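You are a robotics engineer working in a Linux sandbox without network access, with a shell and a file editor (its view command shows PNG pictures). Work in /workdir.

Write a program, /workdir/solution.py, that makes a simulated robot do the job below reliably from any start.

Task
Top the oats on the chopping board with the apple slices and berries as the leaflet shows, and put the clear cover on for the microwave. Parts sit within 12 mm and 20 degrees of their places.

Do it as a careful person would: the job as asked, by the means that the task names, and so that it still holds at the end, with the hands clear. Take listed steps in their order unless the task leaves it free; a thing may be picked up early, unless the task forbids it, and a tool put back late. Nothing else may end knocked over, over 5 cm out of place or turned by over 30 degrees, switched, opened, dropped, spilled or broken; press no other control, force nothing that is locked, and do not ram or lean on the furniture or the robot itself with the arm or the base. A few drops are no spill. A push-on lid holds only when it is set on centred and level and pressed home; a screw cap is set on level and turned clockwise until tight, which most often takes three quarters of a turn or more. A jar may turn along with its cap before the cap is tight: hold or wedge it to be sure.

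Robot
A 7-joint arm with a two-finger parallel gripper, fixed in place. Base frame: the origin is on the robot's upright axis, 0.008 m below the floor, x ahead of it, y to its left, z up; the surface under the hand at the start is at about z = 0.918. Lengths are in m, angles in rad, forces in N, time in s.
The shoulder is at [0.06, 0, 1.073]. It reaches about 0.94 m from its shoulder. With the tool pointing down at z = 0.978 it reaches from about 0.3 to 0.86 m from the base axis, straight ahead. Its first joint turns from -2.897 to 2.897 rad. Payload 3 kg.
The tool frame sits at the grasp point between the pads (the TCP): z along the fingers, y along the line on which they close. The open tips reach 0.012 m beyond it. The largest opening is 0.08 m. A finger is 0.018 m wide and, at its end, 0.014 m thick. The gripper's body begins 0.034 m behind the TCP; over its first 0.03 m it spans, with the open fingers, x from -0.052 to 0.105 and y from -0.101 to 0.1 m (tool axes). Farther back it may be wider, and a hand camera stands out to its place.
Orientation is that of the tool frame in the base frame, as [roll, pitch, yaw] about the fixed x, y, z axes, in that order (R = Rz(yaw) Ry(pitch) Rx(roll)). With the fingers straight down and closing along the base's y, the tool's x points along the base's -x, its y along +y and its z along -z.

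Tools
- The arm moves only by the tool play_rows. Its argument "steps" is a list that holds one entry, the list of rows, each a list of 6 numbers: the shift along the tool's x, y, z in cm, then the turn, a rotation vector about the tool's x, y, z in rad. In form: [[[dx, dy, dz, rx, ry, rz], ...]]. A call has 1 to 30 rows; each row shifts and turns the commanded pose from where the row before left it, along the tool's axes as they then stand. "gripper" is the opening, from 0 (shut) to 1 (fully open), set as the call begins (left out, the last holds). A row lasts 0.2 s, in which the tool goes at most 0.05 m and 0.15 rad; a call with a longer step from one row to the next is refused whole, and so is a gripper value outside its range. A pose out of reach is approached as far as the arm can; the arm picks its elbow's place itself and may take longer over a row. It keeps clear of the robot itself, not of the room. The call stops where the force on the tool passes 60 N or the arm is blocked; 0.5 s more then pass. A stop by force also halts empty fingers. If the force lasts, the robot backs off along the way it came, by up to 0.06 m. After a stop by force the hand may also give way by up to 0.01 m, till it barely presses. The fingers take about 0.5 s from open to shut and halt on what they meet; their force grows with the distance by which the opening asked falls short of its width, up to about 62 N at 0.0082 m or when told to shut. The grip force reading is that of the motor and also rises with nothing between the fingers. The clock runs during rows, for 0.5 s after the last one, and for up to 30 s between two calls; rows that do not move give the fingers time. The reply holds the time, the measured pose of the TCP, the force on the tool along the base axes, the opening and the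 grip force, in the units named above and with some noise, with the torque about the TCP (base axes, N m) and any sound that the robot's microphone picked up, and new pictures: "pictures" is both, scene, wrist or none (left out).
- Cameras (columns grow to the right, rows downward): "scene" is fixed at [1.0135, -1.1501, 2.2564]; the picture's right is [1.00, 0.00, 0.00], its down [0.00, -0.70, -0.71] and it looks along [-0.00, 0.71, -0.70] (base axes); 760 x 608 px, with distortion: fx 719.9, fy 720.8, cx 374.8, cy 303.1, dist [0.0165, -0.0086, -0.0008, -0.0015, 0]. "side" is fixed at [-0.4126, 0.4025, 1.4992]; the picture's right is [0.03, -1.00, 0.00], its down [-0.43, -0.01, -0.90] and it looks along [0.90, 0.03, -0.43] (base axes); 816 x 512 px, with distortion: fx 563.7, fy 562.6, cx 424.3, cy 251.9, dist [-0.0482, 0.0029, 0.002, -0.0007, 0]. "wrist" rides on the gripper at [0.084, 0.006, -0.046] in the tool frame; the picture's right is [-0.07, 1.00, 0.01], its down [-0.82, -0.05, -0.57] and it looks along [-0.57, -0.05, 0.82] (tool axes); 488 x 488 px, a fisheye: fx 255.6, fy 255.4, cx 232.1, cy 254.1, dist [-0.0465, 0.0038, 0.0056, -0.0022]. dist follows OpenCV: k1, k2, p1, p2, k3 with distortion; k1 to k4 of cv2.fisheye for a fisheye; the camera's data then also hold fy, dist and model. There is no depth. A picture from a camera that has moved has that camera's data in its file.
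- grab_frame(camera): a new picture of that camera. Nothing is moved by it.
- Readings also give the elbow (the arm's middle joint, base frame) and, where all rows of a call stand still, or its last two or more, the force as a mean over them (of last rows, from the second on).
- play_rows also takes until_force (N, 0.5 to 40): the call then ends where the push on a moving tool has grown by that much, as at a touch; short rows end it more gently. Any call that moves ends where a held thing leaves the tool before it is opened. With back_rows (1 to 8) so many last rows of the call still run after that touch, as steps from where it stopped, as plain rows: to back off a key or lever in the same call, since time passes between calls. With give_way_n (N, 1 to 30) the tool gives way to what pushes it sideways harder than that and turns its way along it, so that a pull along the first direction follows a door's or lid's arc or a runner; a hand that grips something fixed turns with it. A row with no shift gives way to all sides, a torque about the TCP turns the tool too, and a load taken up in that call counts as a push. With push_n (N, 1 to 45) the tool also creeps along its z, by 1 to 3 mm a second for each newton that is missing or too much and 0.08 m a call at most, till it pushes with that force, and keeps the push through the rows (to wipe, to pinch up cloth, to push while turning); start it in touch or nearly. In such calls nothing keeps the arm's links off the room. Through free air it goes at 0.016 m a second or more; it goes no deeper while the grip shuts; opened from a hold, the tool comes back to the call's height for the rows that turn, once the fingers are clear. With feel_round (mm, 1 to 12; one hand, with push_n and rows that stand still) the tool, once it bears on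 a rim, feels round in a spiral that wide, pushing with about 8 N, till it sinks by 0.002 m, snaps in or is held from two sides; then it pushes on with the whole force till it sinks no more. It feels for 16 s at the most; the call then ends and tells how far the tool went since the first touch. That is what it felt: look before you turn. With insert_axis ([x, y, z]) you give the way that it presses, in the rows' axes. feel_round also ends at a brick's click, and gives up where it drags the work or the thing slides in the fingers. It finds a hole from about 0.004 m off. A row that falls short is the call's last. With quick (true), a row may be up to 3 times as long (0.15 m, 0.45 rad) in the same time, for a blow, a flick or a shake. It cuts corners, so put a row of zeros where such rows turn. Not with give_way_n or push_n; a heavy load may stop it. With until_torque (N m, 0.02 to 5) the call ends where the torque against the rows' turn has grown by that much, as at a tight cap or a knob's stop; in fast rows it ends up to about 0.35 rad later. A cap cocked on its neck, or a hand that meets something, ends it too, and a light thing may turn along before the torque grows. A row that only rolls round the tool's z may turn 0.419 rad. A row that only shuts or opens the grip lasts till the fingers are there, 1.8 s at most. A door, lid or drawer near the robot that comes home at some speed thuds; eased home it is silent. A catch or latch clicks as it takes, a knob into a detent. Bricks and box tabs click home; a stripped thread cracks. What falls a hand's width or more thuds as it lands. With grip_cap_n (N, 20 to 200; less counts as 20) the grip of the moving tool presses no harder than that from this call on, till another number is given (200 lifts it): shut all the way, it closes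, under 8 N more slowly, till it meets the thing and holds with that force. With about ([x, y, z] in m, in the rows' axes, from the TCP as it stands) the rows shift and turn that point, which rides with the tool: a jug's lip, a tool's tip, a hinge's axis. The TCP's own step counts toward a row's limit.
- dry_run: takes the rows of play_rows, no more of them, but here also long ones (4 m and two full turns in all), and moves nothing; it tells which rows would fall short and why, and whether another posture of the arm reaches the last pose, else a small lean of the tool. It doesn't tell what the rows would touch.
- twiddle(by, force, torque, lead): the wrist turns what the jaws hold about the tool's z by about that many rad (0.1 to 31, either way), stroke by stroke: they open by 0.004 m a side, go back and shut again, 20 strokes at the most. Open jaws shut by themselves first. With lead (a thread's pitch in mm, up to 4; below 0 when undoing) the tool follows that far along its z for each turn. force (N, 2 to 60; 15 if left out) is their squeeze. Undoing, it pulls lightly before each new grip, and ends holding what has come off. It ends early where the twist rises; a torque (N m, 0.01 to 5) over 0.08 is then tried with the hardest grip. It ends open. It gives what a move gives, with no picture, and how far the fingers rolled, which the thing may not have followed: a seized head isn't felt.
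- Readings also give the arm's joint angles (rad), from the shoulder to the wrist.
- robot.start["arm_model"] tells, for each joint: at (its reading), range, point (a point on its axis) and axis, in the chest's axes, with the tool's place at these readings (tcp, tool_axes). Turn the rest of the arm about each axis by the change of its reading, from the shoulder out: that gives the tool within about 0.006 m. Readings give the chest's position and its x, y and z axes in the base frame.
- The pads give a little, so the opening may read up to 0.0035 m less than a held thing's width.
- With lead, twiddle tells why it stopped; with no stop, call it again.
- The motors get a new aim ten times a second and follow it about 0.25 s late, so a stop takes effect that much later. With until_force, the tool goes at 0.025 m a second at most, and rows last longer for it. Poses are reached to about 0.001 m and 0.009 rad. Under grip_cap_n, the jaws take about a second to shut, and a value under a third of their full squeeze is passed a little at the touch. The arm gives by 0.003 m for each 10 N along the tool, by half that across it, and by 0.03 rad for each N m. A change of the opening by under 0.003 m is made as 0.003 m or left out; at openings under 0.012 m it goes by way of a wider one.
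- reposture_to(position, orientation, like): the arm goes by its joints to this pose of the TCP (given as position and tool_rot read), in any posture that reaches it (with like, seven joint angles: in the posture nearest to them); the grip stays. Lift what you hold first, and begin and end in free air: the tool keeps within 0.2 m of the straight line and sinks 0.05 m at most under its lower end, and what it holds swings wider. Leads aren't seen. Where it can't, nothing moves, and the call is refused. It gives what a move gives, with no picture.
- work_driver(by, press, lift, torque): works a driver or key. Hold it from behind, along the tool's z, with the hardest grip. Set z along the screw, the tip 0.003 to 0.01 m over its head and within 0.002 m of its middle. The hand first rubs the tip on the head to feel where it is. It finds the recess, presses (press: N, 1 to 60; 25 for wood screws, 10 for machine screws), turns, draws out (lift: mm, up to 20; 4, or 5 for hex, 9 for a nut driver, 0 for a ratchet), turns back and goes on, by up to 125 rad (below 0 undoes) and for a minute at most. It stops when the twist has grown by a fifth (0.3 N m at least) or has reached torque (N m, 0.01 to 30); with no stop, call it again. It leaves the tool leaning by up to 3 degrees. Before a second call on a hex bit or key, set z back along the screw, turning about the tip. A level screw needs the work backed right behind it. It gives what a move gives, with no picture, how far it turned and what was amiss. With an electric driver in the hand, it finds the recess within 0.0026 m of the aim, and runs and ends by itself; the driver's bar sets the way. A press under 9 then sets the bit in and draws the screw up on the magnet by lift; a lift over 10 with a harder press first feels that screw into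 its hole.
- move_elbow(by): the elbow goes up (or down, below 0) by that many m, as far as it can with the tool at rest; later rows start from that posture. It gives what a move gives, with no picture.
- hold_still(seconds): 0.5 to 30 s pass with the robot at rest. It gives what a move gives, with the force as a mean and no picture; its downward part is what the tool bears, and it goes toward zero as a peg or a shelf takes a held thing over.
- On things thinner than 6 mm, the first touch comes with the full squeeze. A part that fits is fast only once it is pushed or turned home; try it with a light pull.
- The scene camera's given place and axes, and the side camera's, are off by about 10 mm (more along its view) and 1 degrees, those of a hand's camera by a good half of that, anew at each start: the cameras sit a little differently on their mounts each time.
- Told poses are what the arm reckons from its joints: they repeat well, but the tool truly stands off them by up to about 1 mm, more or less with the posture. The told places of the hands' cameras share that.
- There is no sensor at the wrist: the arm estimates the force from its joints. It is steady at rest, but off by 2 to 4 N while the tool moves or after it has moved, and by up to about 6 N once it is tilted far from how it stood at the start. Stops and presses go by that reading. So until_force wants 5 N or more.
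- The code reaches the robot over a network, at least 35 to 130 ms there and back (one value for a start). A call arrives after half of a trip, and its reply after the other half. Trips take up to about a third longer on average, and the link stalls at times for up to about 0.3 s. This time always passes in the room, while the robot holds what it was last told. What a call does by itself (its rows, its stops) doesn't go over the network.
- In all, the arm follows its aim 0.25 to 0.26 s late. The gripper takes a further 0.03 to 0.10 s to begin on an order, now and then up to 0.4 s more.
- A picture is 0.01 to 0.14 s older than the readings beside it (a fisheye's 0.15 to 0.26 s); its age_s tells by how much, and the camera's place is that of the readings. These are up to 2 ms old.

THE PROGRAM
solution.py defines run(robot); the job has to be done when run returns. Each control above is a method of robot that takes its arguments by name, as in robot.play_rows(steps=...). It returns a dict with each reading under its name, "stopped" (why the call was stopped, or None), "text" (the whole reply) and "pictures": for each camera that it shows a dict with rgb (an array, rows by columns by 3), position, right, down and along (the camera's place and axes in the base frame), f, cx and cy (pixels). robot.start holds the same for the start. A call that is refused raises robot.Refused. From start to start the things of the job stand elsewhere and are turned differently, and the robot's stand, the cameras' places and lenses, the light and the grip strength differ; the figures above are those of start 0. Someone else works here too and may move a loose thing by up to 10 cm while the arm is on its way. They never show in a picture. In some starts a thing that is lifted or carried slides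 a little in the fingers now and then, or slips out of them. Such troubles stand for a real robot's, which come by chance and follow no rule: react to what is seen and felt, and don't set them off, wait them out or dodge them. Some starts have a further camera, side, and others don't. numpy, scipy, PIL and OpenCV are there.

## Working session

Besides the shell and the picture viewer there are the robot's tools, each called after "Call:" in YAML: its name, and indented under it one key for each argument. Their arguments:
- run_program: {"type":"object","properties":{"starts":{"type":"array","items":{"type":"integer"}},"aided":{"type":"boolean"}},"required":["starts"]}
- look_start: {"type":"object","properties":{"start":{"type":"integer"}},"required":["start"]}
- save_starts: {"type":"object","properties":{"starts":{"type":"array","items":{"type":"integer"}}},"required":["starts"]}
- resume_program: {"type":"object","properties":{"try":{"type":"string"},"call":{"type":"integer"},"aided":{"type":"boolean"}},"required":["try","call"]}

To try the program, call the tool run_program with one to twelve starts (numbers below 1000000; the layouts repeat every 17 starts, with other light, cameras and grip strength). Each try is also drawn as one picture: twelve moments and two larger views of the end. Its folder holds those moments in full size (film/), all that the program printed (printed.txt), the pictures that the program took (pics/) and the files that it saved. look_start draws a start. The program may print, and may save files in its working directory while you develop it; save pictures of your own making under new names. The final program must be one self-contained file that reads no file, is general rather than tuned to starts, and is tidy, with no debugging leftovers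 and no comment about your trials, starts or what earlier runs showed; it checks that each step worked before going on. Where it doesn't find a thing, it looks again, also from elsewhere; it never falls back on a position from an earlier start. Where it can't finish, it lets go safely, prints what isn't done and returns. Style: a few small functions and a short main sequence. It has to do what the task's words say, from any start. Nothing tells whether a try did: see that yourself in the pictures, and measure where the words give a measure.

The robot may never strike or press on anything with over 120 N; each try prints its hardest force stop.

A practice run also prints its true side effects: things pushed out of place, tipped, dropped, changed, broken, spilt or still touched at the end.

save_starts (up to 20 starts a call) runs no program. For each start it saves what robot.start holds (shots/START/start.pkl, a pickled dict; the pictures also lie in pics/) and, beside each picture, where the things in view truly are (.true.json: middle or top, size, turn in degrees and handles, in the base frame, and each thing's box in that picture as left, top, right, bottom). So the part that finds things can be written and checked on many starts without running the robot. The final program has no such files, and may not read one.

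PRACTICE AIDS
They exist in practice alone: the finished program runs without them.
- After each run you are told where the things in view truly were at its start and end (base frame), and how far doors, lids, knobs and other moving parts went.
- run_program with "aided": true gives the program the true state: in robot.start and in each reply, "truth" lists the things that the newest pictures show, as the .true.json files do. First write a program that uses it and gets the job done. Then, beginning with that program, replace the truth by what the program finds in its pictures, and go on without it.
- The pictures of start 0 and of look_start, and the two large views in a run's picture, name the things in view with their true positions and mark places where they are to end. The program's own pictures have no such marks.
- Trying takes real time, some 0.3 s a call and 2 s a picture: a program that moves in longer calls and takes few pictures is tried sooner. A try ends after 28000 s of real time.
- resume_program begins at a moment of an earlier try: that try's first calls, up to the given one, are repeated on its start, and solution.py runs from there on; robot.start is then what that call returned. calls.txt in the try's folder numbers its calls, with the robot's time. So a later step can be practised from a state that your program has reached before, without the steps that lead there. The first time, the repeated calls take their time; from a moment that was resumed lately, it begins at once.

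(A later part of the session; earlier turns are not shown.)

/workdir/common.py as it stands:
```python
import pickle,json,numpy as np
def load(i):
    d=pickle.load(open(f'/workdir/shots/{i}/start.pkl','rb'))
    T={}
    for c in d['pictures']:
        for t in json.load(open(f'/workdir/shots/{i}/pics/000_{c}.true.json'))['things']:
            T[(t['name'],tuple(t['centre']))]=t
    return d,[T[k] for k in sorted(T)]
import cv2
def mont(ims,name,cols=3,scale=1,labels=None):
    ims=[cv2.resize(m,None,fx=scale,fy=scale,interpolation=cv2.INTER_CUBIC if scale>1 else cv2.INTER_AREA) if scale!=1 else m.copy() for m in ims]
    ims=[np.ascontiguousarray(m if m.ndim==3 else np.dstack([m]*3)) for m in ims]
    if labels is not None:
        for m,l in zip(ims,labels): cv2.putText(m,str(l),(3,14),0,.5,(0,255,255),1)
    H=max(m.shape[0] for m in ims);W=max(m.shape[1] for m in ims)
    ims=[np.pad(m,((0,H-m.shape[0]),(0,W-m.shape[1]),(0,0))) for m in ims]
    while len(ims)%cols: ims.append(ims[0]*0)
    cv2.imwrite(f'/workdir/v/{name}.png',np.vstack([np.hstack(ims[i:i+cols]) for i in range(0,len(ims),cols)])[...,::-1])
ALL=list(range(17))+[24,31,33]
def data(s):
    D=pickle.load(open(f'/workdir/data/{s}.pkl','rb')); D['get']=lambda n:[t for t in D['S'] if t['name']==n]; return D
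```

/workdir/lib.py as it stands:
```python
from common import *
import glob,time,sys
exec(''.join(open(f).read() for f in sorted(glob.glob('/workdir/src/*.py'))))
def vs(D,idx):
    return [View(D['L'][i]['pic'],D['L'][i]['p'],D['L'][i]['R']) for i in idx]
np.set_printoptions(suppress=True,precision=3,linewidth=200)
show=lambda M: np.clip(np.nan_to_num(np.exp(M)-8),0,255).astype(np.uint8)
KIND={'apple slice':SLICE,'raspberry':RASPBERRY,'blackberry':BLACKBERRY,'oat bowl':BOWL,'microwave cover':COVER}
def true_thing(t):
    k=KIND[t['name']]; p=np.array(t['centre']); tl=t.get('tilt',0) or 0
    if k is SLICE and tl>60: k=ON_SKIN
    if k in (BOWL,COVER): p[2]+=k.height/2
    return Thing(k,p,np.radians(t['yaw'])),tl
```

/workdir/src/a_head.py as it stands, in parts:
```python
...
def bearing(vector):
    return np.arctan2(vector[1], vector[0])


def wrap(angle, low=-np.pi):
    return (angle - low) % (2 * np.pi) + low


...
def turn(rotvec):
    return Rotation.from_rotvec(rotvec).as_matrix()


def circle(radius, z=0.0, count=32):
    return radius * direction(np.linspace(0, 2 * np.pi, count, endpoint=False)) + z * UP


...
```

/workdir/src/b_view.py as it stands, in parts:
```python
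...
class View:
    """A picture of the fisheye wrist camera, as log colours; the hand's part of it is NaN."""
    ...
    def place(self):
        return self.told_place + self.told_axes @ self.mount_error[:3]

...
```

Call:
run_program:
  starts: [0]
  aided: true

```text
start 0: the program ran to its end; ended at 18 s after 17 calls; force stops 0; side effects: none; picture: runs/012_start0/film.png
truly, at the start (base frame, m): oat bowl middle [0.487, 0.49, 0.967], turned -59.0 degrees; apple slice middle [0.482, 0.647, 0.941], turned 151.0 degrees; blackberry middle [0.537, 0.284, 0.944], turned 176.0 degrees; apple slice middle [0.37, 0.444, 0.941], turned -168.0 degrees; blackberry middle [0.581, 0.562, 0.944], turned -32.0 degrees; apple slice middle [0.532, 0.359, 0.941], turned -96.0 degrees; blackberry middle [0.456, 0.267, 0.929], turned 151.0 degrees; raspberry middle [0.6, 0.413, 0.944], turned -128.0 degrees; microwave cover middle [0.228, 0.563, 0.966], turned 60.0 degrees; chopping board middle [0.415, 0.545, 0.926], turned -40.0 degrees
truly, at the end (base frame, m): oat bowl middle [0.487, 0.49, 0.967], turned -59.0 degrees; apple slice middle [0.482, 0.647, 0.941], turned 151.0 degrees; blackberry middle [0.537, 0.284, 0.944], turned 176.0 degrees; apple slice middle [0.37, 0.444, 0.941], turned -168.0 degrees; blackberry middle [0.581, 0.562, 0.944], turned -32.0 degrees; apple slice middle [0.532, 0.359, 0.941], turned -96.0 degrees; blackberry middle [0.456, 0.267, 0.929], turned 151.0 degrees; raspberry middle [0.6, 0.413, 0.944], turned -128.0 degrees; microwave cover middle [0.228, 0.563, 0.966], turned 60.0 degrees; chopping board middle [0.415, 0.545, 0.926], turned -40.0 degrees
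 would meet the robot's body; short by 0.0 m and 0.262 rad; another posture of the arm reaches the last pose)", 'would fall short': "row 1, 2, 3 (row 1: the arm would meet the robot's body; short by 0.0 m and 0.262 rad; another posture of the arm reaches the last pose)", 'truth': [{'name': 'oat bowl', 'centre': [0.487, 0.49, 0.967], 'size': [0.15, 0.148, 0.067], 'yaw': -59.0, 'tilt': 0, 'foot_top_z': [0.933, 1.0]}, {'name': 'apple slice', 'centre': [0.482, 0.647, 0.941], 'size': [0.046, 0.018, 0.016], 'yaw': 151.0, 'tilt': 0, 'foot_top_z': [0.933, 0.949]}, {'name': 'blackberry', 'centre': [0.537, 0.284, 0.944], 'size': [0.022, 0.021, 0.022], 'yaw': 176.0, 'tilt': 0, 'foot_top_z': [0.933, 0.955]}, {'name': 'apple slice', 'centre': [0.37, 0.444, 0.941], 'size': [0.046, 0.018, 0.016], 'yaw': -168.0, 'tilt': 0, 'foot_top_z': [0.933, 0.949]}, {'name': 'blackberry', 'centre': [0.581, 0.562, 0.944], 'size': [0.022, 0.021, 0.022], 'yaw': -32.0, 'tilt': 0, 'foot_top_z': [0.933, 0.955]}, {'name': 'apple slice', 'centre': [0.532, 0.359, 0.941], 'size': [0.046, 0.018, 0.016], 'yaw': -96.0, 'tilt': 0, 'foot_top_z': [0.933, 0.949]}, {'name': 'blackberry', 'centre': [0.456, 0.267, 0.929], 'size': [0.022, 0.021, 0.022], 'yaw': 151.0, 'tilt': 51, 'foot_top_z': [0.91, 0.948]}, {'name': 'raspberry', 'centre': [0.6, 0.413, 0.944], 'size': [0.021, 0.02, 0.021], 'yaw': -128.0, 'tilt': 0, 'foot_top_z': [0.933, 0.954]}, {'name': 'microwave cover', 'centre': [0.228, 0.563, 0.966], 'size': [0.163, 0.161, 0.066], 'yaw': 60.0, 'tilt': 0, 'foot_top_z': [0.933, 0.999]}, {'name': 'chopping board', 'centre': [0.415, 0.545, 0.926], 'size': [0.536, 0.256, 0.015], 'yaw': -40.0, 'tilt': 0, 'foot_top_z': [0.918, 0.933]}]} 0.3099334239959717
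0.04 0.041 0.1 3.1
0.0318 0.032 0.1 4.1
0.0283 0.0281 0.1 5.4
0.0248 0.025 0.2 6.6
0.0213 0.0211 0.1 7.9
0.0243 0.024 0.1 8.7
0.0208 0.0211 0.1 9.9
0.0238 0.024 0.0 10.7
0.0203 0.0201 0.0 12.0
0.0233 0.023 0.1 13.2
0.0198 0.0201 0.0 14.0
0.0228 0.023 0.0 15.3
0.0193 0.019 0.0 16.6
0.024 0.024 0.1 17.5
time: 17.5
position: [0.2569, 0.4272, 1.3056]
tool_rot: [3.141, 0.0, 3.141]
force: [-0.3, 0.2, -0.1]
mean force: [-0.19, -0.05, 0.05]
wrist_torque: [-0.02, -0.04, 0.0]
grip_width: 0.024
grasp_force: 0.1
joint angles: [1.101, -0.236, 0.031, 1.726, 0.007, 1.651, 1.133]
elbow: [0.0601, 0.007, 1.3999]
joints allow a turn about the tool's z of: [0.873, -4.887]
chest position: [0.0001, 0.0003, 1.0729]
chest axes: [[1.0, 0.0, 0.0], [0.0, 1.0, 0.0], [0.0, 0.0, 1.0]]
```

```bash
cd /workdir && head -3 runs/012_start0/printed.txt | sed "s/'truth.*//" ; python3 -c "
from lib import *
for s in ALL:
    D=data(s); print(s,[(t['name'][:5],t.get('tilt')) for t in D['S'] if 'berry' in t['name'] and t.get('tilt')],end='; ')
"; sed -n '/def run/,$p' exp/e6.py | head -30; head -c 1500 runs/011_start13/printed.txt
```

```text
{'stopped': None, 'text': 'every row is in reach', 'every row is in reach': '', 
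{'stopped': None, 'text': 'would fall short: row 2, 3 (row 2: the arm is stretched; short by 0.314 m and 0.0 rad; another posture of the arm reaches the last pose)', 'would fall short': 'row 2, 3 (row 2: the arm is stretched; short by 0.314 m and 0.0 rad; another posture of the arm reaches the last pose)', 
{'stopped': None, 'text': "would fall short: row 1, 2, 3 (row 1: the arm would meet the robot's body; short by 0.0 m and 0.262 rad; another posture of the arm reaches the last pose)", 'would fall short': "row 1, 2, 3 (row 1: the arm would meet the robot's body; short by 0.0 m and 0.262 rad; another posture of the arm reaches the last pose)", 
0 [('black', 51)]; 1 [('black', 90)]; 2 [('black', 51)]; 3 []; 4 [('black', 90)]; 5 []; 6 [('black', 90), ('raspb', 129)]; 7 []; 8 []; 9 []; 10 []; 11 [('black', 129)]; 12 []; 13 []; 14 [('black', 129)]; 15 [('black', 129), ('raspb', 129)]; 16 []; 24 []; 31 [('black', 129)]; 33 []; def run(robot):
    a = Arm(robot)
    def g(w, row=0, **kw):
        t = a.last['time']; a.last = r = robot.play_rows(steps=[[[0, 0, row, 0, 0, 0]]], gripper=w / 80, **kw)
        return r['grip_width'] * 1000, r['time'] - t
    for name, kw, row in (('plain', {}, 0), ('moving', {}, 0.05), ('cap', dict(grip_cap_n=20), 0), ('cap moving', dict(grip_cap_n=20), 0.05)):
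        print(name); out = []
        for d in (1, 1.4, 1.8, 2.5, 3, 3.3, 3.6, 4, 4.5, 5, 5.5, 6, 6.5, 7, 8, 9, 10, 12, 15):
            g(60, row, **kw); w0, _ = g(36, -row); w1, t = g(36 - d, row); w2, t2 = g(36, -row)
            out.append('%g: %.1f %+.1f(%.1fs) %.1f' % (d, w0, w1 - 36 + d, t, w2))
        print(' | '.join(out))
        g(40); print('stairs', [round(g(40 - 3.2 * k, row * (-1) ** k)[0] - 40 + 3.2 * k, 1) for k in range(8)])
plain
1: 36.0 +1.0(0.8s) 36.0 | 1.4: 36.0 +1.4(0.8s) 36.0 | 1.8: 36.0 +1.8(0.7s) 36.0 | 2.5: 36.0 -0.5(1.2s) 36.0 | 3: 36.0 +0.0(1.2s) 36.0 | 3.3: 36.0 +0.3(1.3s) 36.0 | 3.6: 36.0 -0.4(0.8s) 36.0 | 4: 36.0 +0.0(1.3s) 36.0 | 4.5: 36.0 +0.5(0.8s) 36.0 | 5: 36.0 -0.1(0.9s) 36.0 | 5.5: 36.0 -0.6(0.9s) 36.0 | 6: 36.0 -0.1(0.9s) 36.0 | 6.5: 36.0 +0.4(1.0s) 36.0 | 7: 36.0 -0.1(0.8s) 36.0 | 8: 36.0 -0.1(0.8s) 36.0 | 9: 36.0 -0.1(0.8s) 36.0 | 10: 36.0 -0.2(0.9s) 36.0 | 12: 36.0 +0.1(0.9s) 36.0 | 15: 36.0 +0.1(0.9s) 36.0
stairs [0.1, 0.3, 0.4, -0.5, -0.3, 0.1, 0.3, 0.4]
moving
1: 36.0 +1.0(0.7s) 36.0 | 1.4: 36.0 +1.4(0.7s) 36.0 | 1.8: 36.0 +1.8(0.7s) 36.0 | 2.5: 36.0 -0.5(1.3s) 36.0 | 3: 36.0 +0.0(1.3s) 36.0 | 3.3: 36.0 +0.3(0.8s) 36.0 | 3.6: 36.0 -0.4(0.8s) 36.0 | 4: 36.0 +0.0(1.2s) 36.0 | 4.5: 36.0 +0.5(0.9s) 36.0 | 5: 36.0 -0.1(0.9s) 36.0 | 5.5: 36.0 +0.4(0.9s) 36.0 | 6: 36.0 -0.1(0.8s) 36.0 | 6.5: 36.0 +0.4(0.8s) 36.0 | 7: 36.0 -0.1(1.1s) 36.0 | 8: 36.0 -0.1(0.8s) 36.0 | 9: 36.0 -0.1(0.8s) 36.0 | 10: 36.0 -0.2(0.9s) 36.0 | 12: 36.0 +0.1(0.9s) 36.0 | 15: 36.0 +0.1(0.9s) 36.0
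stairs [0.1, 0.3, 0.4, -0.5, -0.3, 0.1, 0.3, 0.4]
cap
1: 36.0 +1.0(0.7s) 36.0 | 1.4: 36.0 +1.4(0.7s) 36.0 | 1.8: 36.0 +1.8(0.8s) 36.0 | 2.5: 36.0 -0.5(0.8s) 36.0 | 3: 36.0 +0.0(1.3s) 36.0 | 3.3: 36.4 -0.4(0.8s) 36.4 | 3.6: 37.1 -0.1(0.9s) 36.0 | 4: 36.4 +0.3(0.9s) 36.4 | 4.5: 36.4 -0.2(0.7s) 36.4 | 5: 36.0 -0.1(0.8s) 36.0 | 5.5: 36.0 +1.5(0.8s) 36.0 | 6: 36.0 +2.0(0.8s) 35.7 | 6.5: 35.7 +2.1(0.8s) 36.4 | 7: 36.4
```

```bash
cd /workdir && find runs/012_start0 -type f | head -30 | tr '\n' ' '
cat > src/f_arm.py <<'E'
# ---------------------------------------------------------------- arm

class Mishap(Exception):
    """Something is not as expected, and it is time for a new look."""


@dataclass
class Pose:
    place: np.ndarray
    axes: np.ndarray

    def moved(self, shift):
        return Pose(self.place + shift, self.axes)

    def at_height(self, z):
        return self.moved((z - self.place[2]) * UP)

    @property
    def lifted(self):
        return self.moved(0.02 * UP)

    @property
    def hover(self):
        return self.lifted.moved(-0.065 * self.axes[:, 2])


def tool_axes(heading, pitch=0.0, roll=0.0):
    """Fingers down with the camera toward heading; pitch raises the camera's side."""
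    return Rotation.from_euler("ZYX", [heading, -pitch, np.pi + roll]).as_matrix()


def wrist_turn(pose):
    """The tool's heading, counted from the way to the shoulder within the last joint's range."""
    heading = np.arctan2(pose.axes[1, 0] + pose.axes[0, 1], pose.axes[0, 0] - pose.axes[1, 1])
    return wrap(heading - bearing(SHOULDER - pose.place), -0.75 * np.pi)


def strain(pose):
    """0 for an easy pose, growing toward the ends of the arm's reach and of its wrist's turn."""
    along = pose.axes[:, 2]
    flange = pose.place - 0.207 * along - SHOULDER
    reach = np.hypot(flange @ along, np.linalg.norm(np.cross(flange, along)) - 0.088)
    excess = np.maximum([(reach - 0.66) / 0.045, (abs(wrist_turn(pose) - np.pi / 4) - 2.4) / 0.35], 0)
    return np.inf if excess.max() > 1 else 0.3 * (excess ** 2).sum()


def path(stops, step=0.045, turn_step=0.13):
    """Poses along straight lines through the stops; the wrist turns the way its joint allows."""
    poses = stops[:1]
    for ends in zip(stops, stops[1:]):
        headings = [wrist_turn(end) + bearing(end.place - SHOULDER) + np.pi for end in ends]
        start, end = (np.r_[end.place, Rotation.from_matrix(end.axes @ tool_axes(heading).T).as_rotvec(), heading]
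                      for end, heading in zip(ends, headings))
        shift, tilt, twist = map(np.linalg.norm, np.split(end - start, [3, 6]))
        count = int(max(shift / step, (tilt + twist) / turn_step)) + 1
        poses += [Pose(x[:3], turn(x[3:6]) @ tool_axes(x[6])) for x in np.linspace(start, end, count + 1)[1:]]
    return poses


def rows_along(poses):
    return [np.r_[100 * (b.place - a.place) @ a.axes, Rotation.from_matrix(a.axes.T @ b.axes).as_rotvec()].tolist()
            for a, b in zip(poses, poses[1:])]


def block(*ranges):
    return np.array(list(itertools.product(*(np.linspace(*r) for r in ranges)))) / 1000


FINGER = np.r_[block((-9, 9, 5), (0, 14, 4), (2, 12, 2)), block((-9, 9, 2), (0, 26, 3), (-28, -10, 3))]
BODY = np.r_[block((-22, 22, 4), (-101, 101, 15), (-34, -34, 1)), block((-32, 32, 2), (-103, 103, 13), (-95, -50, 3)),
             block((-53, -53, 1), (-27, 27, 4), (-88, -45, 3)), block((40, 115, 6), (-28, 28, 4), (-75, -34, 2)),
             circle(0.055, -0.14, 12), circle(0.065, -0.2, 12), circle(0.065, -0.28, 12)]


def hand_points(opening):
    finger = FINGER + [0, opening / 2, 0]
    return np.r_[finger, finger * [1, -1, 1], BODY]


class Arm:
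    def __init__(self, robot):
        self.robot, self.state = robot, robot.start
        self.lens = (robot.start["pictures"]["wrist"]["position"] - self.pose.place) @ self.pose.axes

    @property
    def pose(self):
        return Pose(np.array(self.state["position"]), Rotation.from_euler("xyz", self.state["tool_rot"]).as_matrix())

    @property
    def opening(self):
        return self.state["grip_width"]

    @property
    def holds(self):
        return self.state["grasp_force"] > 0.5 and self.opening > 0.001

    def play(self, rows=([0.0] * 6,), **options):
        self.state = self.robot.play_rows(steps=[list(rows)], **options)

    def go(self, *stops, **options):
        """Move through the stops; False if something stopped the arm."""
        for stop in stops:
            for _ in range(4):
                rows = rows_along(path([self.pose, stop]))
                self.play(rows[:30], **options)
                if self.state["stopped"]:
                    return False
                if len(rows) <= 30:
                    break
        return True

    def reaches(self, *stops):
        rows = rows_along(path([self.pose, *stops], 0.4, 1.2))
        try:
            return "would fall short" not in self.robot.dry_run(steps=[rows])["text"]
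        except self.robot.Refused:
            return False

    def grip(self, opening, force=20):
        self.play(gripper=float(np.clip(opening / 0.08, 0, 1)), grip_cap_n=force)

    def pinch(self, width):
        """Take a soft berry: shut by short strokes, each a little further, till it is just felt."""
        stroke = 0.0035
        while self.opening > width + 2.5 * stroke:
            self.grip(self.opening - stroke)
        for opening in width - 0.0005 * np.arange(1, 8):
            self.grip(opening + stroke)
            self.grip(opening)
            if self.state["grasp_force"] > 1.0:
                break

    def look(self):
        self.play(pictures="wrist")
        return View(self.state["pictures"]["wrist"], self.pose.place, self.pose.axes)

    def with_lens_at(self, place, heading, pitch):
        axes = tool_axes(heading, pitch)
        return Pose(place - axes @ self.lens, axes)


E
python3 - <<'E'
from lib import *
def old(cam_dir, pitch=0.0, roll=0.0):
    c, s = np.cos(cam_dir), np.sin(cam_dir)
    return np.array([[c, s, 0], [s, -c, 0], [0, 0, -1.0]]) @ Rotation.from_euler('YX', [pitch, roll]).as_matrix()
print(abs(old(.4,.3,.2)-tool_axes(.4,.3,.2)).max(), len(hand_points(.02)))
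L=pickle.load(open('runs/004_start6/log.pkl','rb')); print([l['tag'] for l in L])
import os; os.system('rm -f v/*.png')
mont([l['pic']['rgb'] for l in L[-8:]],'a',4,.8,[l['tag'] for l in L[-8:]])
E
```

```text
runs/012_start0/film/04_5s.png runs/012_start0/film/03_5s.png runs/012_start0/film/01_0s.png runs/012_start0/film/10_18s.png runs/012_start0/film/02_5s.png runs/012_start0/film/07_17s.png runs/012_start0/film/09_17s.png runs/012_start0/film/00_0s.png runs/012_start0/film/08_17s.png runs/012_start0/film/06_11s.png runs/012_start0/film/11_18s.png runs/012_start0/film/05_11s.png runs/012_start0/calls.txt runs/012_start0/solution.py runs/012_start0/printed.txt runs/012_start0/pics/000_scene.png runs/012_start0/pics/000_wrist.json runs/012_start0/pics/000_scene.json runs/012_start0/pics/000_wrist.png runs/012_start0/pics/000_side.json runs/012_start0/pics/000_side.png runs/012_start0/film.png 4.440892098500626e-16 350
['shut', 'pre', 'open', 'held0', 'held', 'over', 'down', 'after', 'pre', 'open', 'held0', 'held', 'over', 'down', 'after', 'pre', 'open', 'held0', 'held', 'over', 'down', 'after', 'pre', 'open', 'held0', 'held', 'over', 'down', 'after']
```

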